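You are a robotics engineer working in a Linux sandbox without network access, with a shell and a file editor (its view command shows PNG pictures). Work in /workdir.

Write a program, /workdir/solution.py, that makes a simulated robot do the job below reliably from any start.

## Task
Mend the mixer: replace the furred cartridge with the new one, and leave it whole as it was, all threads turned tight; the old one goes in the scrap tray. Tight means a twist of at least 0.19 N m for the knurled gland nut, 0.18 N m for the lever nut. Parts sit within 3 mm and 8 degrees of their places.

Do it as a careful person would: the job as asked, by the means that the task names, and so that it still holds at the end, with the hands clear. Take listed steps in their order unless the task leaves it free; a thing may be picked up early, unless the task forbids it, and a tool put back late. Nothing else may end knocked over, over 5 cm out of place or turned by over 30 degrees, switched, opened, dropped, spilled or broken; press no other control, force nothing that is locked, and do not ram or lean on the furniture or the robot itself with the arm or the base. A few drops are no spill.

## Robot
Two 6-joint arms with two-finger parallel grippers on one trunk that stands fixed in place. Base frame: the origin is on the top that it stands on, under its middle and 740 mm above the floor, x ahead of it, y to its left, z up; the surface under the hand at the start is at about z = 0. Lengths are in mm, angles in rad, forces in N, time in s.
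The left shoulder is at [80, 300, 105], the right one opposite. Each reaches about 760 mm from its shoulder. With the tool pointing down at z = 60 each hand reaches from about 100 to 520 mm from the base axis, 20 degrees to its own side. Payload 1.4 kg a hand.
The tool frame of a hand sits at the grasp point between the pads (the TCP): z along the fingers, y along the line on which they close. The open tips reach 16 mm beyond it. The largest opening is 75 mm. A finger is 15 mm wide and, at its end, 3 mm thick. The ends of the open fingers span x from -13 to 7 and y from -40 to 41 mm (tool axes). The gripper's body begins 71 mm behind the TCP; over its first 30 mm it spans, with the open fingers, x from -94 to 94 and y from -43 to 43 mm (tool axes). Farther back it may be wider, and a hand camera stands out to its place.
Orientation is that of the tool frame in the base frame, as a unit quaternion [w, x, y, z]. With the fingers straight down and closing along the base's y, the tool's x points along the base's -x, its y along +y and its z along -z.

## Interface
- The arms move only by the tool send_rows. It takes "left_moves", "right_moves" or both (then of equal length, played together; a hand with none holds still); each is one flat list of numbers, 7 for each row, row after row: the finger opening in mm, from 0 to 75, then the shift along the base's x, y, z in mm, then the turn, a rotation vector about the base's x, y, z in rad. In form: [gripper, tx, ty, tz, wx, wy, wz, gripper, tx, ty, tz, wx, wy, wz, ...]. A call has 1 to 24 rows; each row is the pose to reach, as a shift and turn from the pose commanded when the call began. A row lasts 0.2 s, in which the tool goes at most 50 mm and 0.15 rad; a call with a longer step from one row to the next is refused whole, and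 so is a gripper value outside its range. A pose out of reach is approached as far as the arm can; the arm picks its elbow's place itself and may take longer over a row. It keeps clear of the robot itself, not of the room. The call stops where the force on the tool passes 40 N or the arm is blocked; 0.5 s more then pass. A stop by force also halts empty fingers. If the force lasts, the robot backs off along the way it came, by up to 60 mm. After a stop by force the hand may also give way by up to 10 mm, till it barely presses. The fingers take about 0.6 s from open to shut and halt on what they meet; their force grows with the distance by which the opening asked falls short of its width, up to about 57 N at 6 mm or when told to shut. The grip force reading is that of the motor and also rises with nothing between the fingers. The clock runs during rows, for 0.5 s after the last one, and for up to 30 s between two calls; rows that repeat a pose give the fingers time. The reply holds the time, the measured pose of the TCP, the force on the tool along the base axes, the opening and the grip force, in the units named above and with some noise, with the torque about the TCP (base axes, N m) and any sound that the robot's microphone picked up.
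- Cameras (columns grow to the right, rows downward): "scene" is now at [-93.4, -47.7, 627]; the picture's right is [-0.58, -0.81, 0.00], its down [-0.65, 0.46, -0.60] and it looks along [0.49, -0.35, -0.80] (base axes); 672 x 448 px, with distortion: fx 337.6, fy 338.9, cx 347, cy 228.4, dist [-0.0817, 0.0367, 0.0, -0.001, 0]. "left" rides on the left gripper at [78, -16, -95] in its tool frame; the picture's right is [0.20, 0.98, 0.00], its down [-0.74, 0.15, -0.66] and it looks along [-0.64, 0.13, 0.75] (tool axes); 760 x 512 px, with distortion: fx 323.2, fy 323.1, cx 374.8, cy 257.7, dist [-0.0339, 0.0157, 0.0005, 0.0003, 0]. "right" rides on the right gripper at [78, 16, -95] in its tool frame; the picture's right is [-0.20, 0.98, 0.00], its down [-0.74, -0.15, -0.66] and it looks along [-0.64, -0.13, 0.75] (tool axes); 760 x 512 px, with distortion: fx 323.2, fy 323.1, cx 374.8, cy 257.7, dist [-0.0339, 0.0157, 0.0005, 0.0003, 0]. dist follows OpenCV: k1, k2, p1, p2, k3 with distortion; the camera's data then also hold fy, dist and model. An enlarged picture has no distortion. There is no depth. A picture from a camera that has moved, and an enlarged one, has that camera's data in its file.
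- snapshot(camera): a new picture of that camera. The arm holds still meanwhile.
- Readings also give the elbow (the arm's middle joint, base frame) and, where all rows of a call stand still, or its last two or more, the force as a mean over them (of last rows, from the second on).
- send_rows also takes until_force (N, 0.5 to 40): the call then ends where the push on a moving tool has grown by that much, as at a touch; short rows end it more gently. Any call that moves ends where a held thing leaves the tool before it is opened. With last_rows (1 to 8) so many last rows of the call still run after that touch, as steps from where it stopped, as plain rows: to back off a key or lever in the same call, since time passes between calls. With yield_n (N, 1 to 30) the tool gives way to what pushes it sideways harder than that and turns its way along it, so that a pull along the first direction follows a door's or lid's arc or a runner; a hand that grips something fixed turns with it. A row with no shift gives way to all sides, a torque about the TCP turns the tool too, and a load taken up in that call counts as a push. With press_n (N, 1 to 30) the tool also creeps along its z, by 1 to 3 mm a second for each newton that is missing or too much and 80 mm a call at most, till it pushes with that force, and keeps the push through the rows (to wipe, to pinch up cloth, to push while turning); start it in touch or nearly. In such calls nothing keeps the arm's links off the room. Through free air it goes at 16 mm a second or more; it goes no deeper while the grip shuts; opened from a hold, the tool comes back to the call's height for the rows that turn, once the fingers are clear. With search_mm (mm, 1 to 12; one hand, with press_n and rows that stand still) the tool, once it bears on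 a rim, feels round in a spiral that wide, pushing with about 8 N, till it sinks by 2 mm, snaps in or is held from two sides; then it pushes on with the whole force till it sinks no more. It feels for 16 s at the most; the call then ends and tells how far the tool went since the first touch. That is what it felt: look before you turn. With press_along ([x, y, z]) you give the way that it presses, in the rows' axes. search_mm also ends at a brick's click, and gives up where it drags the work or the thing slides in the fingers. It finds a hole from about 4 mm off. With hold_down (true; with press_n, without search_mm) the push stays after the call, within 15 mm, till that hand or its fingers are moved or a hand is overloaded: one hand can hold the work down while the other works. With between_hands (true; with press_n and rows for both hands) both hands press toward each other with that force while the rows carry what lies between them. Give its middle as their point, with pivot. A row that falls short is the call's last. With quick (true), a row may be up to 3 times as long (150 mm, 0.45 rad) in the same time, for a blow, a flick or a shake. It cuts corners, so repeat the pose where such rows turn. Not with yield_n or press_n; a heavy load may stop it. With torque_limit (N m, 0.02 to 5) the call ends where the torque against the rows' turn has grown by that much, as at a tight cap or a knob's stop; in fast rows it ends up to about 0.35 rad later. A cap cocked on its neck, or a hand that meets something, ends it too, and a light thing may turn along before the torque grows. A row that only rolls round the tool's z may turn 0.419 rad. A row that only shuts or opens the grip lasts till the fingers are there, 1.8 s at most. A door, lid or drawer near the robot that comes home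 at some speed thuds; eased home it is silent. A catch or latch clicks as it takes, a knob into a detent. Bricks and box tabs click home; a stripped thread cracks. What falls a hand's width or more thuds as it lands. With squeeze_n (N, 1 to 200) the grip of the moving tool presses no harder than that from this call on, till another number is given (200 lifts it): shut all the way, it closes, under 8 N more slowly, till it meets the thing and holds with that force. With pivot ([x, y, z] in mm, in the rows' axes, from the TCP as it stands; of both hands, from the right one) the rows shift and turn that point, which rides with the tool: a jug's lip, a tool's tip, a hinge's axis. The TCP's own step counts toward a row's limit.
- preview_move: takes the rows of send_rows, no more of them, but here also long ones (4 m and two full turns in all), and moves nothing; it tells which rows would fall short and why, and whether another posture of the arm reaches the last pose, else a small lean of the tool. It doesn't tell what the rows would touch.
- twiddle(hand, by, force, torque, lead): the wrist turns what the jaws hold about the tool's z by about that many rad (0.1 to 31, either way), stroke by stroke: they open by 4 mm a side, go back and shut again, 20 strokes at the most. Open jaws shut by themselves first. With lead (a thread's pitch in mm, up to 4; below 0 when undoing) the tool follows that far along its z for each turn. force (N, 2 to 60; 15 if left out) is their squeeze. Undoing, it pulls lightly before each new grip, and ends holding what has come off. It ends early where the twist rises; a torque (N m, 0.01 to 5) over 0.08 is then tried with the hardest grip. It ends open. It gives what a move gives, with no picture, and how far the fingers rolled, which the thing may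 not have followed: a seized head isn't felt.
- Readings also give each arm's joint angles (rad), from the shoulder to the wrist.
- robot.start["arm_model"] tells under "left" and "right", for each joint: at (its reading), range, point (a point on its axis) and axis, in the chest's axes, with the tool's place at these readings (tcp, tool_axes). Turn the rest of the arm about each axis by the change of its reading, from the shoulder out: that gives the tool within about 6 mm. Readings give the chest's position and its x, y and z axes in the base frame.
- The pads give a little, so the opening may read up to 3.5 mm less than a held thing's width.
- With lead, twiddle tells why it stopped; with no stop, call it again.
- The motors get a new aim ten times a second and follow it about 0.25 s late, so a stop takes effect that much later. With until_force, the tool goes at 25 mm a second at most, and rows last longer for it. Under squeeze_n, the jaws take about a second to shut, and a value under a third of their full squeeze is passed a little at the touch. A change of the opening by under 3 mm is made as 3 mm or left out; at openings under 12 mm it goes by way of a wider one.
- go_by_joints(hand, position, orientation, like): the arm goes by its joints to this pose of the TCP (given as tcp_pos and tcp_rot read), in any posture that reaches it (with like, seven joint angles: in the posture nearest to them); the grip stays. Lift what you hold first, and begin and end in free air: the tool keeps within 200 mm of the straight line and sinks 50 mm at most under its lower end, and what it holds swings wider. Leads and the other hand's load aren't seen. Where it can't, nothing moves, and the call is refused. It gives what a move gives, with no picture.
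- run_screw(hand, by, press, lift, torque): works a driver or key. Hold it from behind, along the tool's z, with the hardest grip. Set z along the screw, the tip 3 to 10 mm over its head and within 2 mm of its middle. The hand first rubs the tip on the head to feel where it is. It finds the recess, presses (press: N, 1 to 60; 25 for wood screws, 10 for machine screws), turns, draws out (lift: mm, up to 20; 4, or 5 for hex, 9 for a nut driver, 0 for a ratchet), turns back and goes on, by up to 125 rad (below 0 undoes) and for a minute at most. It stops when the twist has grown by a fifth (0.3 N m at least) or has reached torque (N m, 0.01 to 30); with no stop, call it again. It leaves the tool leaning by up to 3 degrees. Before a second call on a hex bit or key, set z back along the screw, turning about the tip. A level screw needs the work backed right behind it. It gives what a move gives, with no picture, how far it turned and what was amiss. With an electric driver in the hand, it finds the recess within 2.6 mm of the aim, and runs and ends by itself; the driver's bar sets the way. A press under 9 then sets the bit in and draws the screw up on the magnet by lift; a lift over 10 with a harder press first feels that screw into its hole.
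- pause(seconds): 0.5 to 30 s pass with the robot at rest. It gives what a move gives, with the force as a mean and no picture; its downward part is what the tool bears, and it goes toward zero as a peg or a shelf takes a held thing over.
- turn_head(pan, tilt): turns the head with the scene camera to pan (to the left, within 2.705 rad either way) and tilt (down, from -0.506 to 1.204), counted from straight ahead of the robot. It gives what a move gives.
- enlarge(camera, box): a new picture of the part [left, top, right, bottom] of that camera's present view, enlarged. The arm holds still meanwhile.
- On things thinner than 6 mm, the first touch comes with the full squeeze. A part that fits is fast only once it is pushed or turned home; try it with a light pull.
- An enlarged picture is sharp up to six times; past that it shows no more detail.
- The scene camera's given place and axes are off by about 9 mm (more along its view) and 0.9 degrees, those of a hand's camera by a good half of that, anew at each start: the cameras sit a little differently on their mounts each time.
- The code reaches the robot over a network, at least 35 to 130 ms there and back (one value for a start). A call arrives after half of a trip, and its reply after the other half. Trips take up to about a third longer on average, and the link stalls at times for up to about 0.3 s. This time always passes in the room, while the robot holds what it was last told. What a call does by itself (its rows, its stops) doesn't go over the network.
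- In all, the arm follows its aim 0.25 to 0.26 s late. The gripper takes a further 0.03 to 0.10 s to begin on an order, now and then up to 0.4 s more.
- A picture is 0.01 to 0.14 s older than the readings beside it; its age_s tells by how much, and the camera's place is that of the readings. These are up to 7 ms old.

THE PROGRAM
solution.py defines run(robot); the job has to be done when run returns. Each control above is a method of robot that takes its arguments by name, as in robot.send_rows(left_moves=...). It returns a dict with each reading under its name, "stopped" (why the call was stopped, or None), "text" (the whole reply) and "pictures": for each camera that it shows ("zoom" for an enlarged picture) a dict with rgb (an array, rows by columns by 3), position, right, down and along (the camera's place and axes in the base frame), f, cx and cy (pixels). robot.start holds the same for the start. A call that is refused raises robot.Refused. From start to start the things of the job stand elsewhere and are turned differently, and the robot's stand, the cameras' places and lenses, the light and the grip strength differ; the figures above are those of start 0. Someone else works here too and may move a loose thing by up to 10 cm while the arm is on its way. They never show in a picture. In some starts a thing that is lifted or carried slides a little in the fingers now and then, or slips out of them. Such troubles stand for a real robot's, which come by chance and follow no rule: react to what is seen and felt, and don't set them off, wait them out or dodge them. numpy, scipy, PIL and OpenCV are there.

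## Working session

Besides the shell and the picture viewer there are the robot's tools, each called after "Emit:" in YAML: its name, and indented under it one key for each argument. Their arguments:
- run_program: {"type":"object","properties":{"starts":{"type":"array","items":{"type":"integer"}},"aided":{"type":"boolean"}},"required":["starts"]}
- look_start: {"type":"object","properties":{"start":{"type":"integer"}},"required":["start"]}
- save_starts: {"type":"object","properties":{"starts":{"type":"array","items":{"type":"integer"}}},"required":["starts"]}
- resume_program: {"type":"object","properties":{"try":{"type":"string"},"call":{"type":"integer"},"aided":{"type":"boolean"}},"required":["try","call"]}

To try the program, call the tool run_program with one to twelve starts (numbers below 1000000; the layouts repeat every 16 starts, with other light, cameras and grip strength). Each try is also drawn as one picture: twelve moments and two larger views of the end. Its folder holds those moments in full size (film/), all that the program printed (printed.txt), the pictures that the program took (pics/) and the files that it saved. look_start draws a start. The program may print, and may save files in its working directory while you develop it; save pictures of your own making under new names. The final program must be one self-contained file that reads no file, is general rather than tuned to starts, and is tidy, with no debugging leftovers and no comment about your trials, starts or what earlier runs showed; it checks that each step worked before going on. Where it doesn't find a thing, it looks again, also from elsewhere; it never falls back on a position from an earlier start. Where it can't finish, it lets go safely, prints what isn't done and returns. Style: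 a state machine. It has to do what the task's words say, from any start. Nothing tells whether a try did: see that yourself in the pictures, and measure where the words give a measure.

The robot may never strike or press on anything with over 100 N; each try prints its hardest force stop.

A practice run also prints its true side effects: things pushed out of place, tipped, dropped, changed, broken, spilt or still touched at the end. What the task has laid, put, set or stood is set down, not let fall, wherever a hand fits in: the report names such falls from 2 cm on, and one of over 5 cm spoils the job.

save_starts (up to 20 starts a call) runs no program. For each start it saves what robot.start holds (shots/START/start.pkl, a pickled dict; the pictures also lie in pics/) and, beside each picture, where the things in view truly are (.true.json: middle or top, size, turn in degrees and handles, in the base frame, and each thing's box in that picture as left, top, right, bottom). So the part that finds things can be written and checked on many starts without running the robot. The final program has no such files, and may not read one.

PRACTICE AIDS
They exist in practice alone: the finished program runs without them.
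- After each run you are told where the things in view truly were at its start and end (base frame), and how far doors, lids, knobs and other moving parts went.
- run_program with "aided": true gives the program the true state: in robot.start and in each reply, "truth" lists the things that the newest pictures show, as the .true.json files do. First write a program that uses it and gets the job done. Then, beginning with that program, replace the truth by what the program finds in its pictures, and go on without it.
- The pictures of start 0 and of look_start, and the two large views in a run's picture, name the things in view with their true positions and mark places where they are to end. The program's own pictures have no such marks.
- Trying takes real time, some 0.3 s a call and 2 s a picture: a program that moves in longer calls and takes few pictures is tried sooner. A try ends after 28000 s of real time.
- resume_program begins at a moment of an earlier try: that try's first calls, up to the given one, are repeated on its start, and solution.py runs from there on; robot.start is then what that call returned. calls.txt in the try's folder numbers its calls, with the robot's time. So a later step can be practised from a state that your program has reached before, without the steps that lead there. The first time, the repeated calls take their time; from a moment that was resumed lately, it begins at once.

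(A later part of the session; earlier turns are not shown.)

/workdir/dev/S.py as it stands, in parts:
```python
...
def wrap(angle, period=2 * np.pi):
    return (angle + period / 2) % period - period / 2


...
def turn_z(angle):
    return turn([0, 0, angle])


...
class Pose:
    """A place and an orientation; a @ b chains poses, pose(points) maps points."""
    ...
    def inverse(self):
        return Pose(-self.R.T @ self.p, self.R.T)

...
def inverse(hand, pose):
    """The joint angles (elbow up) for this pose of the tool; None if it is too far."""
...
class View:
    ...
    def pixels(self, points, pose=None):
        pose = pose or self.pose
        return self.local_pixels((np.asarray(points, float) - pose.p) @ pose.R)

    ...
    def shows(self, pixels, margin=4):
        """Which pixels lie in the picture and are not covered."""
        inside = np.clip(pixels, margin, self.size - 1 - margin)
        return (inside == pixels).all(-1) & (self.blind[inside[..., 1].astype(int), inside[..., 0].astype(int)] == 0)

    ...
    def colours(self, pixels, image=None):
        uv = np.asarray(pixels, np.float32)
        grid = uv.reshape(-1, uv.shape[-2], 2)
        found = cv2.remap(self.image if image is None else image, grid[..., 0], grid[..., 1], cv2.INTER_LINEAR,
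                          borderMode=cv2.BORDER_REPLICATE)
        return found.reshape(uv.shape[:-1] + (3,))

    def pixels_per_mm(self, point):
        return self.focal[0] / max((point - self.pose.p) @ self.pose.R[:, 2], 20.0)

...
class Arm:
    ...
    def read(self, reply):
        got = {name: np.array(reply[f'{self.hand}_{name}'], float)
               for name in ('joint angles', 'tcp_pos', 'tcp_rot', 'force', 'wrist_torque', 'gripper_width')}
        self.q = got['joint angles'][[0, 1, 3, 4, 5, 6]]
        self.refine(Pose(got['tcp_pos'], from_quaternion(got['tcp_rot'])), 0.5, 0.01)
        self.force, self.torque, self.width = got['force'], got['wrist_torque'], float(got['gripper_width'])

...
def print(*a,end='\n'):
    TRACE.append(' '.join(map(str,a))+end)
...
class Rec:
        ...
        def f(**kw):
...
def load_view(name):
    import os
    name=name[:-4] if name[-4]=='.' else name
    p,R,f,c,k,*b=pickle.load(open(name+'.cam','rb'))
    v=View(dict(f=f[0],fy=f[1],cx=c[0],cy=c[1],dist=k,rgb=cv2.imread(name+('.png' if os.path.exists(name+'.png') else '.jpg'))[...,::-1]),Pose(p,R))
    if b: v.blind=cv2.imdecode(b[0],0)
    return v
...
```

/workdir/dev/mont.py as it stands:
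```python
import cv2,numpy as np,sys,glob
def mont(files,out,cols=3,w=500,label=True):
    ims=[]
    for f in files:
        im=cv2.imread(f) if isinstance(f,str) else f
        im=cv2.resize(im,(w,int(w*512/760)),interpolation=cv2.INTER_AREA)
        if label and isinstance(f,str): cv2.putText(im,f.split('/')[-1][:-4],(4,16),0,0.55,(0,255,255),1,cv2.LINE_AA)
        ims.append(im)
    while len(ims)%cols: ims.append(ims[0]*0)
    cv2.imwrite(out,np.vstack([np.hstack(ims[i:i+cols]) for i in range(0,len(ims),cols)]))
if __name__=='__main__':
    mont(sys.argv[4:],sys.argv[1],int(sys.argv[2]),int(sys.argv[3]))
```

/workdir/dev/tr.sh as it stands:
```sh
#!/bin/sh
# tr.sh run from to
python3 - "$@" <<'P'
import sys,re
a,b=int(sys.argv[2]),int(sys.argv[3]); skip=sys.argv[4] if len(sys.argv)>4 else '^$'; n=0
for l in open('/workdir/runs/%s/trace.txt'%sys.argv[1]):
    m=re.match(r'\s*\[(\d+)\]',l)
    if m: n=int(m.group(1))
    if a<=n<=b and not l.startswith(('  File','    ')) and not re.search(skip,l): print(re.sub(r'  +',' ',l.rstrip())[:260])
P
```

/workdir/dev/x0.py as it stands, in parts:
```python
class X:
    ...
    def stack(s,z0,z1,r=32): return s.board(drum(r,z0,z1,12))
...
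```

```bash
cd /workdir && dev/tr.sh 027_start103 250 480 'settle|board|TRUTH' | cut -c1-200 | head -80
```

```text
 [251] grip 0 -> 22.9 [345.39 116.13 84.69] F [ 0. -0.1 1.6] T [ 0.03 0.04 -0.02]
[251] 419s == pull_off ['fur']
ribs 23.8
 [255] hold furred cartridge moved [-1.79 -0.11 0.47 0.23 -0.6 1.08] e0.62 w22.9 TRUE d[0. 0. 1.92] yaw 0.1 tilt 0
[255] 423s == scrap furred cartridge []
tray 0.64 [ 6. -9. 0.]
ribs 11.2
 [259] hold furred cartridge moved [-0.01 0.06 0.04 0.05 0.16 0.56] e0.59 w22.9 TRUE d[ 1.76 -1.73 6.83] yaw 0.6 tilt 2
 [263] grip 44 -> 43.7 [ 313.88 -190.02 60.14] F [ 0.1 -1.1 0.3] T [0. 0.02 0.01]
[264] 438s == fetch []
 [266] find new cartridge False [338.56 -50.96 -0.63] yaw 0.0 e0.31 c0.75 TRUE d[-10.22 8.82 -0.5 ] yaw -26.2 tilt 0
ribs -10.6
 [268] find new cartridge True [341.1 -52.7 1.46] yaw 116.6 e0.80 c0.75 TRUE d[0.94 0.26 0.96] yaw -89.6 tilt 0
ribs 21.0
 [270] find new cartridge True [340.46 -53.27 1.53] yaw 116.5 e0.78 c0.75 TRUE d[ 0.32 -0.22 1.03] yaw -89.7 tilt 0
ribs 15.0
 [273] find new cartridge True [339.05 -54.93 2.77] yaw 116.2 e0.69 c0.75 TRUE d[-1.4 -1.74 2.27] yaw -89.9 tilt 0
 [276] grip 0 -> 22.6 [338.93 -54.48 53.01] F [-1.4 1.3 0.1] T [ 0.02 0.02 -0.01]
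ribs 4.0
 [278] hold new cartridge moved [-0.56 0.01 0.54 -0. 0.13 -0.06] e0.62 w22.6 TRUE d[-1.84 -1.73 3.13] yaw -90.0 tilt 0
[278] 453s == fit new cartridge []
ribs 15.0
 [281] hold new cartridge moved [-0.34 -0.07 0.43 -0.05 -0.02 0.19] e0.60 w22.6 TRUE d[-1.34 -0.41 2.36] yaw 89.7 tilt 1
ribs 51.0
 [284] hold new cartridge moved [-0.04 -0.01 -1.87 0.02 0.01 -0.24] e0.72 w22.6 TRUE d[-1.91 0.25 0.15] yaw 90.0 tilt 1
gate 22 0 20.5 [-0.44 0.58 0. -0.59 0.01 0.31] [ 2.7 -1.8 6.3]
ribs 21.0
 [294] hold new cartridge moved [-0.12 -0.02 -0.16 -0.16 0.3 0.24] e0.67 w22.6 TRUE d[-1.01 0.06 0.06] yaw -89.9 tilt 0
gate 22 1 20.6 [-0.46 0.96 0. 0.13 -0.09 -0.24] [ 3.4 -2.6 7.6]
ribs 41.0
 [303] hold new cartridge moved [ 0.06 -0.01 -0.09 -0.11 0.26 0.03] e0.67 w22.6 TRUE d[-0.84 0.68 0.09] yaw 89.7 tilt 0
gate 22 2 20.6 [-0.74 0.58 0. 0.04 -0.2 0.62] [ 2.6 -1. 6.4]
ribs 32.0
 [310] hold new cartridge moved [ 0.02 0.01 -0.04 -0.03 0.14 -0. ] e0.65 w22.6 TRUE d[-1.32 0.49 -0.27] yaw 90.0 tilt 0
gate 22 3 20.6 [ 0.29 0.06 0. -0.09 0.17 -0.43] [ 3.9 -2.3 6.6]
ribs 28.0
 [320] hold new cartridge moved [-0.04 -0. 0.05 -0.01 0.04 0.03] e0.66 w22.6 TRUE d[-1.36 0.47 0.1 ] yaw 89.7 tilt 0
gate 22 4 20.5 [ 0.11 -0.07 0. -0.58 0.17 -0.35] [ 3.2 -2.1 7.7]
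ribs 24.0
 [328] hold new cartridge moved [ 0.02 -0.02 -0.04 -0.03 0.11 -0.12] e0.64 w22.6 TRUE d[-1.79 -0.31 -0.26] yaw 89.5 tilt 0
gate 22 5 20.6 [-0.6 0.29 0. 0.13 0.1 -0.3 ] [ 2.5 -1.9 6.1]
ribs 40.0
 [336] hold new cartridge moved [-0.01 -0.01 0.06 0.02 -0.02 0.04] e0.66 w22.6 TRUE d[-1.46 0.46 -0.52] yaw 90.0 tilt 0
gate 22 6 22.3 [ 0.1 -0.33 0. -0.14 -0.56 0.22] [ 2.1 -1.6 6.6]
ribs 37.0
 [345] hold new cartridge moved [-0.03 -0.01 0.04 -0.05 -0. 0.11] e0.66 w22.6 TRUE d[-1.25 0.22 -0.02] yaw -89.7 tilt 1
gate 22 7 20.6 [-0.32 0.1 0. 0.08 0.31 -0.05] [ 3.6 -2.1 6.6]
ribs 41.0
 [353] hold new cartridge moved [-0.03 -0.01 0.06 0. -0.13 -0.06] e0.73 w22.6 TRUE d[-1.77 -0.3 0.05] yaw 89.9 tilt 0
gate 22 8 19.8 [-0.03 -0.78 0. -0.26 0.06 -0.31] [ 2.9 -2.4 5.3]
gate 13 0 18.9 [-0.89 0.69 0. -0.57 -0.45 -0.04] [ 1.6 -0.2 12. ]
ribs 47.0
 [371] hold new cartridge moved [-0.17 -0.02 0.14 0.03 0.67 0.1 ] e0.73 w22.6 TRUE d[-1.46 -0.66 -0.49] yaw 90.0 tilt 1
gate 13 1 19.7 [ 0.25 0.45 0. -0.46 -1.13 -0.13] [-0.1 -0.2 12.4]
ribs 33.0
 [381] hold new cartridge moved [-0.03 0.02 -0.13 0.08 1.08 -0.06] e0.66 w22.6 TRUE d[-0.73 0.25 -0.72] yaw 89.8 tilt 0
gate 13 2 19.8 [-1.1 0.04 0. -0.91 -1.37 -0.03] [ 1.3 -0.2 12.6]
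ribs 12.0
 [391] hold new cartridge moved [-0.22 -0.02 0.2 0.17 -0.4 0.02] e0.63 w22.6 TRUE d[-0.55 0.26 -0.49] yaw -89.8 tilt 1
gate 13 3 20.3 [-0.5 -0.56 0. -0.7 -1.43 0.2 ] [-0.4 -0.5 11.5]
ribs 13.0
 [401] hold new cartridge moved [ 0.03 -0. -0.04 0.01 -0.14 -0.02] e0.65 w22.6 TRUE d[-1.19 0.58 -0.31] yaw 90.0 tilt 1
gate 13 4 19.9 [ 0.37 -0.08 0. -1.12 -1.95 0.06] [ 1.3 -0.8 12.7]
ribs 15.0
 [411] hold new cartridge moved [-0.16 -0.02 0.28 0.07 -0.26 0.09] e0.68 w22.6 TRUE d[-1.24 0.43 0.01] yaw -89.8 tilt 1
gate 13 5 20.5 [-0.09 0.16 0. -0.49 -1.3 0.18] [ 0.6 -1. 12. ]
ribs 26.6
 [421] hold new cartridge moved [-0.14 0.03 0.17 0.12 -0.03 0.05] e0.66 w22.6 TRUE d[-1.04 0.29 0.2 ] yaw -89.9 tilt 2
gate 13 6 20.3 [-2.44 -0.49 0. -0.46 -1.25 -0.4 ] [ 0.8 -0.7 12.8]
ribs 25.6
 [431] hold new cartridge moved [-0.34 -0.04 0.46 0. -0.23 0.13] e0.69 w22.6 TRUE d[-1.39 0.04 0.72] yaw -89.8 tilt 2
gate 13 7 20.9 [-1.23 -0.95 0. -0.83 -1.79 -0.9 ] [ 0.3 -1.4 12.1]
ribs 12.6
 [441] hold new cartridge moved [ 0.15 -0.03 0.2 -0.11 0.32 -0.03] e0.69 w22.6 TRUE d[-1.36 0.17 1.04] yaw 90.0 tilt 2
gate 13 8 21.1 [ 0.87 -0.89 0. -1.27 -1.48 -0.05] [ 0.1 -0.2 13.3]
ribs 23.6
 [451] hold new cartridge moved [ 0.06 0.01 -0.07 -0.03 0.02 0.01] e0.72 w22.6 TRUE d[-1.92 -0.24 0.53] yaw -89.8 tilt 1
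gate 13 9 20.9 [ 1.09 1.91 0. -0.47 -1.57 0.14] [ 1.3 0.4 12.4]
ribs 29.0
 [461] hold new cartridge moved [-0.08 -0.02 0.1 0.03 -0.21 -0.31] e0.70 w22.6 TRUE d[-1.87 0.12 0.73] yaw 89.5 tilt 1
```

```bash
cd /workdir && dev/tr.sh 027_start104 230 440 'settle|board|TRUTH' | cut -c1-200 | head -90
```

```text
 [231] grip 70 -> 70.0 [383.2 11.27 17.21] F [2.6 2.4 0.6] T [-0.03 -0.02 0.03]
[232] 409s == take_hold ['whi']
 [240] grip 0 -> 33.6 [209.64 85.15 81.3 ] F [0.1 0.1 0.3] T [-0.02 0. 0.03]
[240] 420s == pull_off ['whi']
 [243] hold white ring moved [-0.94 0.11 -0.86 0.26 -0.02 -0. ] e0.94 w33.6 TRUE d[-0.53 -0.77 -1.07] yaw -0.0 tilt 1
[243] 424s == park white ring ['fur']
 [245] hold white ring moved [-0.04 0.02 0.06 0.12 0.01 0. ] e0.92 w33.6 TRUE d[-0.61 0.96 0.82] yaw -0.0 tilt 1
 [249] grip 55 -> 54.6 [131.47 -96.21 8.65] F [ 0.9 -0.2 0.3] T [ 0. -0.01 0.02]
[250] 436s == take_hold ['fur']
 [258] grip 0 -> 23.1 [208.89 85.24 83.88] F [ 0.1 0.5 -0.1] T [0. 0.01 0.03]
[258] 448s == pull_off ['fur']
ribs 54.0
 [261] hold furred cartridge moved [-1.58 0.17 0.04 0.09 -1.29 1.97] e0.68 w23.1 TRUE d[-0.9 -0.61 -0.01] yaw 0.8 tilt 1
[261] 452s == scrap furred cartridge []
tray 0.77 [-3. -3. 0.]
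ribs 60.2
 [265] hold furred cartridge moved [-0.28 0.07 0.35 -0.05 -0.43 0.73] e0.66 w23.1 TRUE d[-0.25 -3.42 -3.17] yaw 0.8 tilt 1
 [270] grip 44 -> 44.1 [ 411.79 -156.48 50.54] F [0.8 0.2 0.5] T [-0.02 -0.02 0.03]
[271] 467s == fetch []
 [273] find new cartridge False [118.34 2.94 0.57] yaw 0.0 e0.15 c0.38 TRUE d[-15.89 -1.74 -0.5 ] yaw 69.3 tilt 0
ribs 0.0
 [275] find new cartridge True [124.17 3.61 1.22] yaw -159.1 e0.86 c0.75 TRUE d[-2.65 0.76 0.72] yaw -89.8 tilt 0
ribs -15.0
 [277] find new cartridge True [126.65 3.13 1.02] yaw -159.3 e0.75 c0.75 TRUE d[-0.18 0.46 0.52] yaw 90.0 tilt 0
ribs 25.0
 [280] find new cartridge True [125.69 3.79 0.45] yaw -165.0 e0.65 c0.62 TRUE d[-1.19 1.01 -0.05] yaw 84.2 tilt 0
 [283] grip 0 -> 23.1 [125.2 4.29 50.57] F [0.1 0. 0.1] T [ 0. -0.02 0.02]
ribs 5.0
 [285] hold new cartridge moved [-0.37 0.1 0.34 0.15 -0.52 0.23] e0.60 w23.1 TRUE d[-2.67 0.42 1.15] yaw 84.5 tilt 1
[285] 485s == fit new cartridge []
ribs 30.0
 [288] hold new cartridge moved [ 0.14 -0.02 -0.21 0.05 -0.14 0.37] e0.60 w23.1 TRUE d[-0.26 -0.94 -0.06] yaw 84.6 tilt 1
ribs 28.0
 [291] hold new cartridge moved [-0.06 -0. 0.06 0.07 0.2 0.18] e0.65 w23.1 TRUE d[-0.63 -0.82 -0.01] yaw 84.8 tilt 1
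gate 22 0 20.6 [ 0.03 -0.28 0. 0.49 -0.12 -0.12] [1.8 4.1 1.7]
ribs 28.0
 [297] hold new cartridge moved [ 0.05 -0. -0. 0.02 -0.04 -0.26] e0.60 w23.1 TRUE d[-1.02 -0.65 -0.27] yaw 84.7 tilt 1
gate 22 1 21.0 [ 0.37 0.15 0. 0.35 -0.1 -0.48] [2.1 3.8 0.4]
ribs 28.0
 [304] hold new cartridge moved [ 0.06 0. -0.08 0.04 -0.09 0.12] e0.60 w23.1 TRUE d[-0.82 -0.69 0.04] yaw 85.1 tilt 1
gate 22 2 21.1 [-0.11 -0.39 0. 0.65 -0.35 -0.04] [1.8 4.1 1.4]
ribs 23.0
 [311] hold new cartridge moved [ 0. -0.01 0.01 -0.03 -0.07 -0.03] e0.59 w23.1 TRUE d[-0.24 -0.94 -0.5 ] yaw 84.8 tilt 1
gate 22 3 21.2 [ 0.42 -1.11 0. 0.45 -0.22 -0.25] [1.9 5.5 3.2]
ribs 22.0
 [316] hold new cartridge moved [-0.07 0.01 0.07 0.02 -0.06 -0.01] e0.59 w23.1 TRUE d[-0.62 -0.86 -0.44] yaw 85.0 tilt 1
gate 22 4 21.3 [ 0.66 -1.06 0. 0.52 -0.17 0.14] [2.2 4.9 2. ]
ribs 23.0
 [322] hold new cartridge moved [-0.1 0.01 0.12 -0.01 -0.11 0.08] e0.59 w23.1 TRUE d[-0.59 -0.31 0.58] yaw 85.0 tilt 1
gate 22 5 21.6 [-0.39 -0.56 0. 0.19 -0.31 -0.2 ] [1.5 5. 2. ]
ribs 30.0
 [332] hold new cartridge moved [ 0.05 -0. -0.08 0. -0.1 0.1 ] e0.58 w23.1 TRUE d[ 0.15 -1.02 0.17] yaw 85.2 tilt 1
gate 22 6 21.6 [-1.42 -0.67 0. 0.37 0.1 -0. ] [1.5 3.9 1.6]
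ribs 34.0
 [338] hold new cartridge moved [ 0.01 0.02 -0.03 -0. -0.21 0.1 ] e0.61 w23.1 TRUE d[-1.3 -0.41 0.1 ] yaw 85.0 tilt 1
gate 22 7 21.2 [-1.23 -1.37 0. 0.8 -0.06 0.08] [1.8 4.7 3.7]
ribs 30.0
 [348] hold new cartridge moved [ 0.02 -0. 0.01 0.01 0.04 0.15] e0.60 w23.1 TRUE d[-0.84 -0.31 0.41] yaw 86.1 tilt 1
gate 22 8 21.3 [ 0.38 -1.18 0. 0.34 -0.02 0.26] [1.8 5.2 3.3]
ribs 18.0
 [358] hold new cartridge moved [-0.02 -0. 0.03 -0.03 -0.13 -0.12] e0.58 w23.1 TRUE d[-0.28 -0.25 -0.09] yaw 85.8 tilt 1
gate 22 9 21.3 [ 0.02 -0.18 0. 0.35 -0.21 -0.4 ] [1.8 2. 0.4]
ribs 31.0
 [367] hold new cartridge moved [-0.07 0.01 0.08 0.02 -0.02 0.01] e0.60 w23.1 TRUE d[-0.44 -0.7 0.34] yaw 85.9 tilt 1
gate 22 10 21.4 [-0.94 0.85 0. 0.1 -0.46 -0.03] [2.3 5.5 3.9]
[373] TROUBLE the new cartridge does not go on ['_run_module_as_main', '_run_code', 'fit', 'pass_gate']
fit: the new cartridge does not go on
[373] 584s == recover new cartridge []
[375] 587s == park new cartridge []
ribs 25.0
 [377] hold new cartridge moved [-0.07 -0.02 0.14 -0.1 -0.44 -0.29] e0.62 w23.1 TRUE d[ 0.43 -5.9 -2.53] yaw 85.4 tilt 1
 [382] grip 44 -> 44.1 [ 324.08 -287.68 47.94] F [ 0.4 0. -0.7] T [ 0. -0.01 0. ]
[383] 600s == fetch []
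ribs -11.0
 [385] find new cartridge True [ 321.98 -289.13 -1.83] yaw -133.6 e0.81 c0.50 TRUE d[-0.95 -6.14 -2.34] yaw -0.3 tilt 0
ribs 52.4
 [387] find new cartridge True [ 321.6 -288.04 -2.03] yaw -133.3 e0.77 c0.50 TRUE d[-1.15 -5.08 -2.54] yaw -0.0 tilt 0
ribs 52.0
 [390] find new cartridge True [ 321.64 -288.53 -2.68] yaw -133.7 e0.64 c0.75 TRUE d[-0.71 -5.48 -3.2 ] yaw -0.4 tilt 0
 [392] grip 0 -> 23.1 [ 322.37 -287.49 46.67] F [ 0.1 0.5 -0.1] T [-0.02 0. -0.02]
ribs 56.0
 [394] hold new cartridge moved [ 0.17 0.02 -0.09 -0.15 0.15 -0.21] e0.62 w23.1 TRUE d[ 0.26 -5.36 -2.54] yaw -0.6 tilt 1
[394] 613s == fit new cartridge []
ribs 52.0
 [397] hold new cartridge moved [ 0.05 -0.03 -0.1 0.01 -0.1 0.15] e0.61 w23.1 TRUE d[-0.92 -0.3 -1.22] yaw -0.2 tilt 0
ribs 48.4
 [403] hold new cartridge moved [-0.51 0.06 0.67 -0.23 -2.71 -0.59] e0.67 w23.1 TRUE d[-0.62 0.15 -0.19] yaw -0.6 tilt 0
gate 22 0 14.0 [ 0.85 -0.6 0. 0.18 0.2 0.24] [1. 5. 0.5]
gate 13 0 5.1 [ 0.62 -0.6 0. -0.15 0.18 -0.02] [-0.3 2. -1.1]
press 0 0.6 [-0.53 -0.27 0. 0.51 -0.24 0.05] [2.8 3.8 2.7]
```

```bash
cd /workdir && python3 dev/mont.py /tmp/m.png 3 620 runs/027_start103/o0268_find.jpg runs/027_start103/v0270.jpg runs/027_start103/v0284.jpg runs/027_start104/v0275.jpg runs/027_start104/v0277.jpg runs/027_start104/v0288.jpg runs/027_start104/v0385.jpg runs/027_start104/v0387.jpg runs/027_start104/v0397.jpg
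```

```text
(no output)
```

View /tmp/m.png

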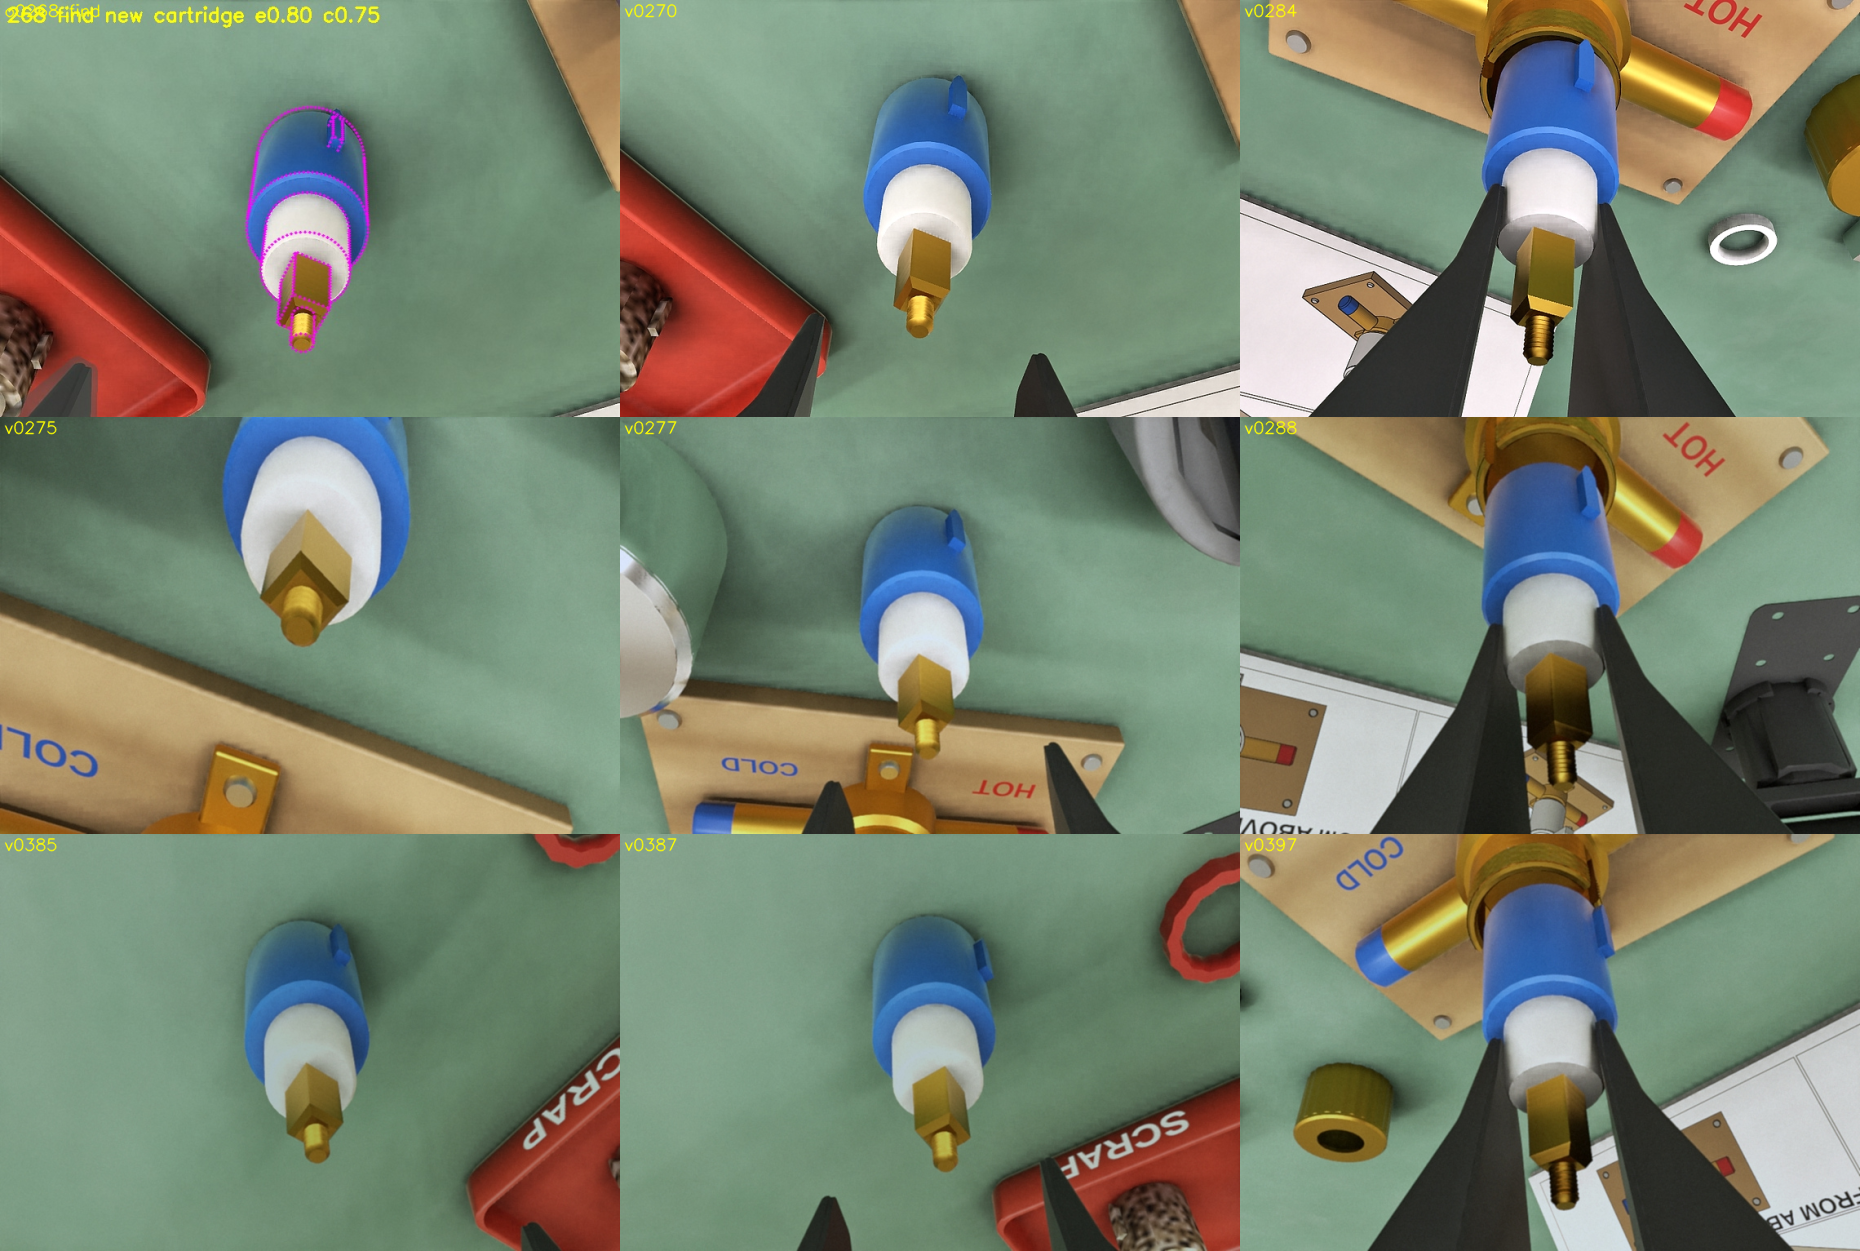

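```bash
cd /workdir && cat > dev/t11.py <<'EOF'
import sys; sys.path.insert(0,'dev')
from S import *
import S,builtins,glob,re; print=builtins.print
data=[]
for run in sorted(glob.glob('runs/02[57]_start*')):
    try: tr=open(run+'/trace.txt').read()
    except Exception: continue
    k=0
    for m in re.finditer(r'\[(\d+)\] find new cartridge True \[([^\]]*)\] yaw (\S+) e(\S+) .*? yaw (\S+) tilt',tr):
        k+=1
        if k>6: break
        data.append((run,int(m[1]),Pose([float(x) for x in m[2].split()],turn_z(np.radians(float(m[3])+90*(abs(float(m[5]))>45))))))
def strip(v,pose,a,zs,r):
    pts=np.stack(np.broadcast_arrays(r*np.cos(a)[None],r*np.sin(a)[None],zs[:,None]),-1); px=v.pixels(pose(pts)); return v.colours(px),v.shows(px)
def evidence(v,pose):
    eye=pose.inverse()(v.pose.p); facing=np.arctan2(eye[1],eye[0]); quarter=round(facing/(np.pi/2))
    a=quarter*np.pi/2+np.arange(-.24,.25,.02); out=[]
    for zs in np.arange(7,21.),np.arange(25,38.):
        c,ok=strip(v,pose,a,zs,18.2 if zs[0]<20 else 17.4)
        if ok.mean()<.9: return 0,0,0,0
        p=np.log(c+20).mean(0); d=gaussian_filter1d(p,1,axis=0,mode='nearest'); t=np.linspace(-1,1,len(a)); d=d-np.vander(t,3)@np.polyfit(t,d,2)
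        out.append(np.sqrt((d**2).mean()))
    return quarter%2,out[0],out[1],wrap(quarter*np.pi/2-facing)
ims=[]
if __name__=='__main__':
  rows=[]
  for run,n,pose in data:
    v=load_view(run+'/v%04d'%n); q,e,ref,ang=evidence(v,pose); rows.append((q,e,ref,ang,run[5:],n,v.pixels_per_mm(pose.p)))
  for q in 0,1:
    print('rib in front' if q else 'plain'); 
    print(' '.join('%.0f/%.0f'%(1000*r[1],1000*r[2]) for r in sorted(rows,key=lambda r:r[1]) if r[0]==q))
  print([r[3:] for r in rows if r[0]==1 and r[1]<.025],[r[3:] for r in rows if r[0]==0 and r[1]>.012])
EOF
python3 dev/t11.py
```

```text
plain
0/0 2/2 3/2 3/3 3/1 3/3 3/2 4/2 4/3 4/2 4/4 4/5 5/5 5/5 5/7 5/6 5/3 5/6 6/5 6/4 7/6 8/6 10/5 11/5
rib in front
33/4 37/2 39/6 39/7 41/4 42/6 44/4 44/5 45/3 46/3 47/9 47/4 48/6 48/6 48/2 48/7 49/3 49/6 50/5 53/6 65/5 67/7 68/3 69/5 72/6 73/11 75/6 76/11 78/12 90/14
[] []
```

```bash
cd /workdir && dev/tr.sh 027_start107 0 16 'TRUTH' | cut -c1-200; ls runs/027_start107 | head -40 | tr '\n' ' '; python3 dev/mont.py /tmp/m.png 3 620 $(ls runs/027_start107/[sv]00*.jpg | head -3) $(ls runs/027_start107/v00*.jpg | sed -n 3,8p)
```

```text
[2] 0s == make_way ['lev']
[3] 5s == calibrate ['lev']
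chi 0.5 board 26 252 0.92 chi 7.2 [6] board True [-11.89 20.02 -0.89 2.5 -1.77 -1.35]
chi 1.8 [6] point [ 0.21 0.37 -1.21] err [ 0.47 0.45 -0.42 -2.75 1.21 1.61] [-16.09 6.88 -0.41 1.18 0.22 3.9 ]
board 1 114 1.00 chi 1.9 [8] board True [-0.39 -0.7 0.38 0.03 0.1 -0.07]
chi 0.4 [8] point [-0.03 -0.02 -0.4 ] err [ 0.2 0.22 -0.19 -2.8 1.05 1.38] [-17.36 7.88 -0.43 1.11 0.31 3.87]
board 1 268 0.96 chi 2.7 [10] board True [ 1.56 0.34 -0.06 0.17 -0.3 -0.06]
chi 1.2 [10] point [ 0.2 0.88 -0.98] err [ 0.15 0.38 -0.42 -2.84 1.09 1.34] [-17.7 7.08 -0.47 1.09 0.4 3.87]
board 1 180 0.91 chi 8.2 [12] board True [ 0.32 -0.41 1.14 0.32 -0.15 0.24]
chi 1.5 [12] point [ 0.43 -0.99 0.06] err [-0.08 1.16 -1.46 -2.71 1.03 1.06] [-20.2 4.2 -0.13 1.03 0.36 3.79]
[12] 21s == survey ['lev']
[13] TROUBLE the scrap tray or the new cartridge was not found ['_run_module_as_main', '_run_code', 'survey']
survey: the scrap tray or the new cartridge was not found
[13] 21s == recover ['lev']
 [15] grip 93 -> 75.1 [251.76 20.41 172.03] F [ 0.2 -0.4 0.7] T [ 0. 0. -0.01]
[15] 24s == survey ['lev']
[16] TROUBLE the scrap tray or the new cartridge was not found ['_run_module_as_main', '_run_code', 'survey']
survey: the scrap tray or the new cartridge was not found
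[16] 24s == recover ['lev']
calls.txt film film.png log.pkl pics printed.txt s0001.cam s0001.jpg s0002.cam s0002.jpg s0013.cam s0013.jpg s0016.cam s0016.jpg s0019.cam s0019.jpg s0022.cam s0022.jpg s0025.cam s0025.jpg s0028.cam s0028.jpg solution.py trace.txt v0006.cam v0006.jpg v0008.cam v0008.jpg v0010.cam v0010.jpg v0012.cam v0012.jpg 
```

View /tmp/m.png

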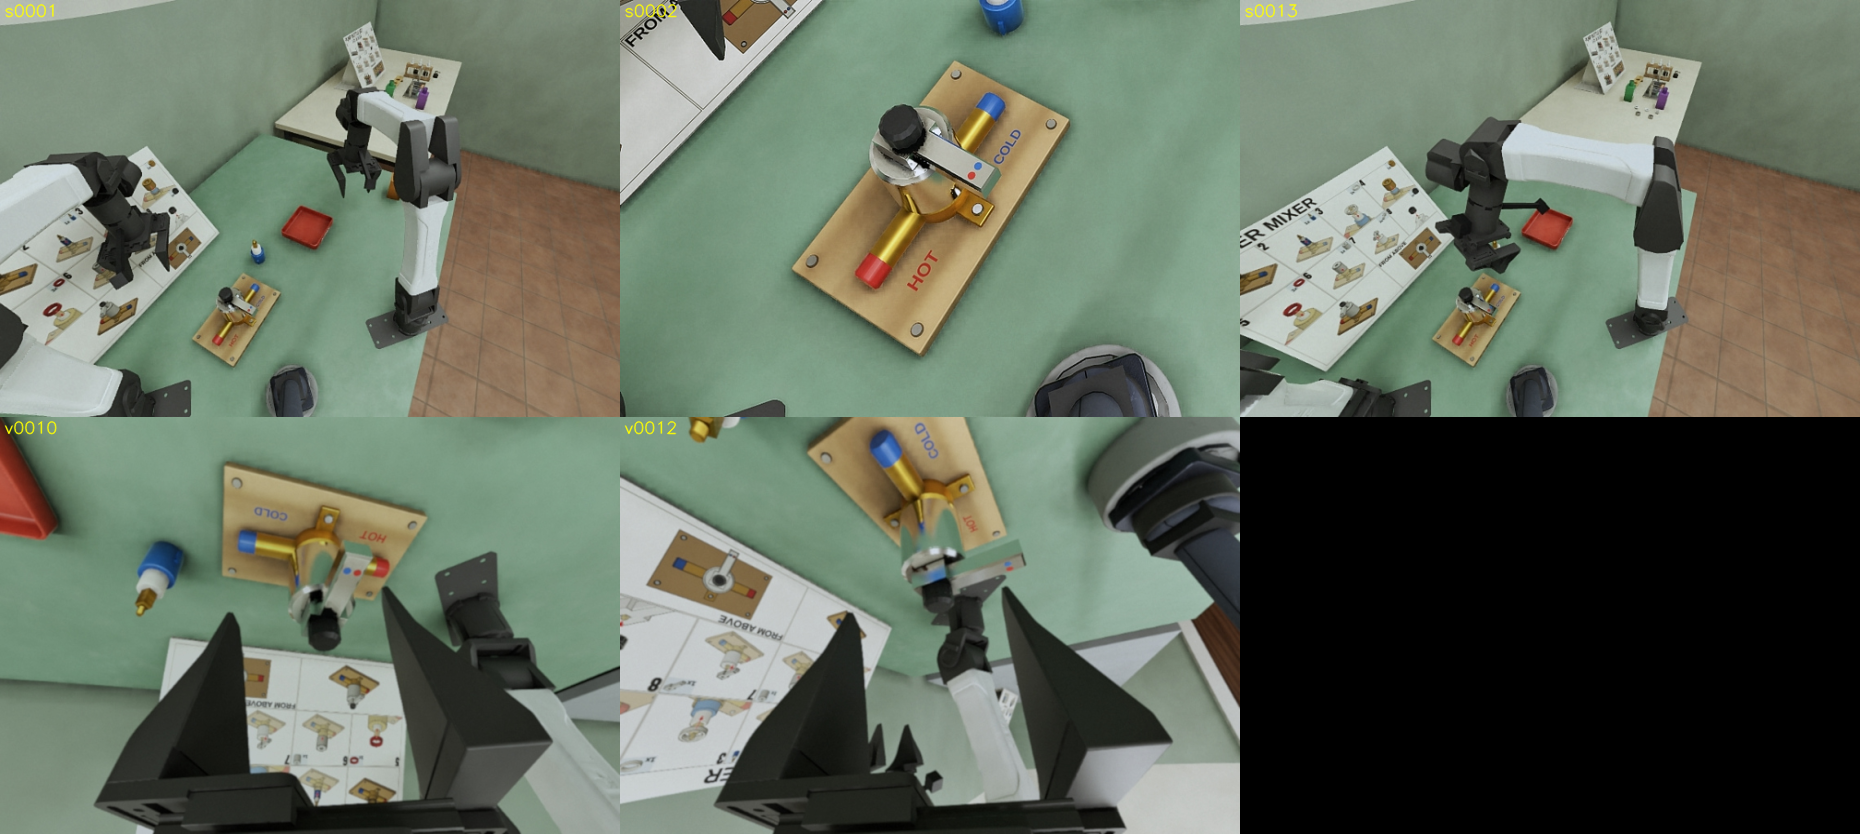

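```bash
cd /workdir && cat > dev/st.py <<'EOF'
import sys,re,glob,numpy as np
np.set_printoptions(precision=1,suppress=True)
for run in sorted(glob.glob('runs/%s_start*'%sys.argv[1])):
    try: tr=open(run+'/trace.txt').read()
    except Exception: continue
    o=[]; f=lambda s:np.array([float(x) for x in s.split()])
    for m in re.finditer(r'\[(\d+)\] hold (.*?) moved \[([^\]]*)\] e(\S+)',tr):
        d=f(m[3])
        if np.abs(d[:3]).max()>2.8 or np.abs(d[3:]).max()>4 or float(m[4])<.5: o.append('H%s:%s%s e%s'%(m[1],m[2][:7],d,m[4]))
    for m in re.finditer(r'\[(\d+)\] find (.*?) (True|False) .*? e(\S+) c(\S+)',tr):
        if m[3]=='False' or float(m[4])<.6: o.append('F%s:%s %s e%s'%(m[1],m[2][:7],m[3][0],m[4]))
    g=[m[1]+'.'+m[2] for m in re.finditer(r'gate (\d+) (\d+) ',tr) if m[2]!='0']
    b=re.findall(r'\[(\d+)\] board False',tr); chi=[float(x) for x in re.findall(r'board \d+ \d+ \S+ chi (\S+)',tr)]
    for m in re.finditer(r'seat (.*?) \[([^\]]*)\] (\S+) spindle \[([^\]]*)\] (\S+)',tr):
        d=f(m[2])
        if np.abs(d[:3]).max()>1.8 or float(m[3])<.5: o.append('S:%s%s e%s'%(m[1][:7],d[:3],m[3]))
    print(run[9:],'gates',g[:8],'noboard',b[:9],'chi',max(chi+[0]),'\n   ',' | '.join(o[:14]))
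EOF
python3 dev/st.py 027
```

```text
start100 gates ['7.1', '7.2'] noboard [] chi 31.0 
    F308:gland n F e0.05 | F313:gland n F e0.04 | F315:gland n F e0.19
start101 gates ['20.1', '9.1', '7.1'] noboard [] chi 26.5 
    F274:new car F e0.21
start102 gates [] noboard [] chi 15.8 
    
start103 gates ['22.1', '22.2', '22.3', '22.4', '22.5', '22.6', '22.7', '22.8'] noboard [] chi 27.3 
    H214:gland n[-3.1  0.1 -0.1  0.2  0.1 -0. ] e0.69 | F266:new car F e0.31 | F483:new car T e0.59
start104 gates ['22.1', '22.2', '22.3', '22.4', '22.5', '22.6', '22.7', '22.8'] noboard [] chi 17.1 
    F273:new car F e0.15
start105 gates [] noboard [] chi 13.1 
    H255:furred [-1.1 -0.  -8.7 -0.5  0.6 -0.4] e0.61 | F267:new car F e0.14
start106 gates ['9.1'] noboard [] chi 29.0 
    
start107 gates [] noboard [] chi 8.2 
    
start109 gates [] noboard ['357'] chi 15.6 
    F488:chrome  F e0.03 | F490:chrome  F e0.17 | F491:chrome  F e0.23 | F492:chrome  F e0.19 | F493:chrome  F e0.13 | F495:chrome  F e0.03 | F497:chrome  F e0.19 | F498:chrome  F e0.10 | F499:chrome  F e0.18 | F500:chrome  F e0.49 | F502:chrome  F e0.05 | F504:chrome  F e0.13 | F505:chrome  F e0.09 | F506:chrome  F e0.10
start110 gates ['7.1', '7.2'] noboard [] chi 11.5 
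    H126:lever[-0.9  0.2 -0.3 -0.1 -5.8 -0.1] e0.54 | F288:new car F e0.27 | S:new car[-1.9 -0.2  0.8] e0.76
start111 gates [] noboard [] chi 12.4 
    H214:white r[-0.4  0.  -4.7 -0.1 -0.9  0. ] e0.95 | H303:white r[ 0.4  0.  -4.   0.3  2.  -0. ] e0.92 | F244:new car F e0.20 | F569:lever n F e0.01
```

```bash
cd /workdir && dev/tr.sh 027_start109 484 525 'settle|board|TRUTH' | cut -c1-170; dev/tr.sh 027_start111 565 575 'settle|board|TRUTH' | cut -c1-170; dev/tr.sh 027_start100 300 322 'settle|board' | cut -c1-170;  python3 dev/mont.py /tmp/m.png 3 620 runs/027_start109/o0488_find.jpg runs/027_start109/v0489.jpg runs/027_start109/o0490_find.jpg runs/027_start109/o0495_find.jpg runs/027_start109/v0496.jpg runs/027_start109/o0500_find.jpg runs/027_start109/v0503.jpg runs/027_start111/o0569_find.jpg runs/027_start100/v0314.jpg
```

```text
[486] 727s == fetch ['red']
 [488] find chrome sleeve False [297.54 -32.89 0.77] yaw 25.3 e0.03 c0.00 TRUE d[-66.74 8.37 0.57] yaw -0.0 tilt 0
 [490] find chrome sleeve False [ 309.83 -109.64 -0.14] yaw 0.0 e0.17 c1.00 TRUE d[-49.24 -76.63 0. ] yaw 0.0 tilt 0
 [491] find chrome sleeve False [354.85 -31.61 0.24] yaw 0.0 e0.23 c0.40 TRUE d[-4.24 -9.13 0. ] yaw 0.0 tilt 0
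 [492] find chrome sleeve False [ 307. -127.52 -0.56] yaw 0.0 e0.19 c1.00 TRUE d[-41.74 -94.13 0. ] yaw 0.0 tilt 0
 [493] find chrome sleeve False [ 278.88 -109.7 -0.32] yaw 0.0 e0.13 c1.00 TRUE d[-66.74 -71.63 0. ] yaw 0.0 tilt 0
 [495] find chrome sleeve False [297.45 -31.15 0.19] yaw 25.3 e0.03 c0.00 TRUE d[-66.74 8.37 0.57] yaw -0.0 tilt 0
 [497] find chrome sleeve False [349.17 -35.06 -0.3 ] yaw 0.0 e0.19 c0.42 TRUE d[-14.24 -11.63 0. ] yaw 0.0 tilt 0
 [498] find chrome sleeve False [ 258.68 -125.16 0.14] yaw 0.0 e0.10 c1.00 TRUE d[-104.24 -89.13 0. ] yaw 0.0 tilt 0
 [499] find chrome sleeve False [ 308.41 -125.42 0.55] yaw 0.0 e0.18 c1.00 TRUE d[-44.24 -86.63 0. ] yaw 0.0 tilt 0
 [500] find chrome sleeve False [ 344.36 -177.52 0.04] yaw 0.0 e0.49 c1.00 TRUE d[ -9.24 -141.63 0. ] yaw 0.0 tilt 0
 [502] find chrome sleeve False [297.4 -26.72 0.67] yaw 25.3 e0.05 c0.08 TRUE d[-66.74 8.37 0.57] yaw -0.0 tilt 0
 [504] find chrome sleeve False [244.04 -94.24 -0.18] yaw 0.0 e0.13 c1.00 TRUE d[-114.24 -56.63 0. ] yaw 0.0 tilt 0
 [505] find chrome sleeve False [439.82 -62.99 0.01] yaw 0.0 e0.09 c1.00 TRUE d[ 75.76 -29.13 0. ] yaw 0.0 tilt 0
 [506] find chrome sleeve False [293.29 -88.71 0.51] yaw 0.0 e0.10 c1.00 TRUE d[-61.74 -56.63 0. ] yaw 0.0 tilt 0
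 [507] find chrome sleeve False [349.67 -29.64 -0.14] yaw 0.0 e0.17 c0.08 TRUE d[-14.24 -4.13 0. ] yaw 0.0 tilt 0
 [510] find chrome sleeve False [297.19 -32.8 0.49] yaw 25.3 e0.08 c0.00 TRUE d[-66.74 8.37 0.57] yaw -0.0 tilt 0
 [512] find chrome sleeve True [355.21 -32.12 1.15] yaw -0.0 e0.85 c1.00 TRUE d[ 0.14 -0.08 1.15] yaw -0.0 tilt 0
 [514] find chrome sleeve True [354.56 -30.27 0.74] yaw -0.0 e0.81 c0.67 TRUE d[-0.59 1.77 0.73] yaw 0.0 tilt 0
 [517] find chrome sleeve True [354.6 -30.32 0.36] yaw -0.0 e0.86 c0.00 TRUE d[-0.55 1.74 0.36] yaw 0.0 tilt 0
 [521] grip 0 -> 56.2 [354.57 -31.06 37.66] F [0.7 2. 1.9] T [0.01 0.03 0.01]
 [523] hold chrome sleeve moved [ 0.24 0.03 0.17 -0.28 -0.1 -0. ] e0.69 w56.2 TRUE d[-0.3 1.38 1.56] yaw 0.0 tilt 0
[523] 758s == fit chrome sleeve ['red']
[567] 857s == fetch ['lev']
 [569] find lever nut False [ 383.81 -192.45 -1.39] yaw 45.9 e0.01 c0.00 TRUE d[-53.67 5.81 -1.28] yaw -0.0 tilt 0
 [571] find lever nut True [ 436.96 -200.78 -0.82] yaw 0.0 e0.73 c1.00 TRUE d[-0.54 -2.82 -0.82] yaw 0.0 tilt 0
 [573] find lever nut True [ 438.7 -202.03 -1.62] yaw 0.0 e0.86 c0.75 TRUE d[ 1.19 -4.07 -1.62] yaw -0.0 tilt 0
 [301] grip 55 -> 54.8 [ 260.17 -180.2 79.3 ] F [0.9 1.1 0.7] T [-0.04 0.04 0.02]
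seat white ring [-0.44 -0.77 0.34 -0.03 0.1 -0.25] 0.95 spindle [-0.53 -0.29 0.53 0.05 -0.11 0.35] 0.65
[304] 477s == fetch ['whi']
 [306] find gland nut True [131.2 -98.48 1.04] yaw 108.7 e0.67 c1.00 TRUE d[-2.66 3. 0.54] yaw 0.0 tilt 0
 [308] find gland nut False [125.22 -93.5 1.07] yaw 108.7 e0.05 c0.25 TRUE d[ 28.93 -42.29 0.54] yaw 0.0 tilt 0
TRUTH {'new car': ([250.0, -180.0, 79.0], 90.0, 0), 'chrome ': ([158.0, -4.0, 29.0], -51.0, 0), 'mixer l': ([341.0, -359.0, 8.0], -101.0, 3), 'lever n': ([253.0, -18.0, 8
[308] TROUBLE the gland nut is not where it was ['_run_module_as_main', '_run_code', 'fetch', 'approach']
fetch: the gland nut is not where it was
[308] 482s == recover ['whi']
 [310] grip 88 -> 75.1 [ 130.35 -100.11 52.91] F [1.5 0.9 0.1] T [0.01 0. 0. ]
[311] 485s == fetch ['whi']
 [313] find gland nut False [127.37 -90.7 1.11] yaw 108.7 e0.04 c0.17 TRUE d[ 28.93 -42.29 0.54] yaw 0.0 tilt 0
 [315] find gland nut False [100.36 -56.85 0.52] yaw 0.0 e0.19 c1.00 TRUE d[-3.55 -9.59 -0.5 ] yaw 0.0 tilt 0
 [316] find gland nut True [100.09 -52.82 1.84] yaw -0.0 e0.73 c1.00 TRUE d[-2.26 3.38 1.34] yaw -0.0 tilt 0
 [318] find gland nut True [ 99.36 -52.2 1.02] yaw -0.0 e0.71 c1.00 TRUE d[-3.01 3.97 0.52] yaw 0.0 tilt 0
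 [321] find gland nut True [ 98.68 -52.34 1.12] yaw -0.0 e0.73 c1.00 TRUE d[-3.58 3.76 0.62] yaw -0.0 tilt 0
```

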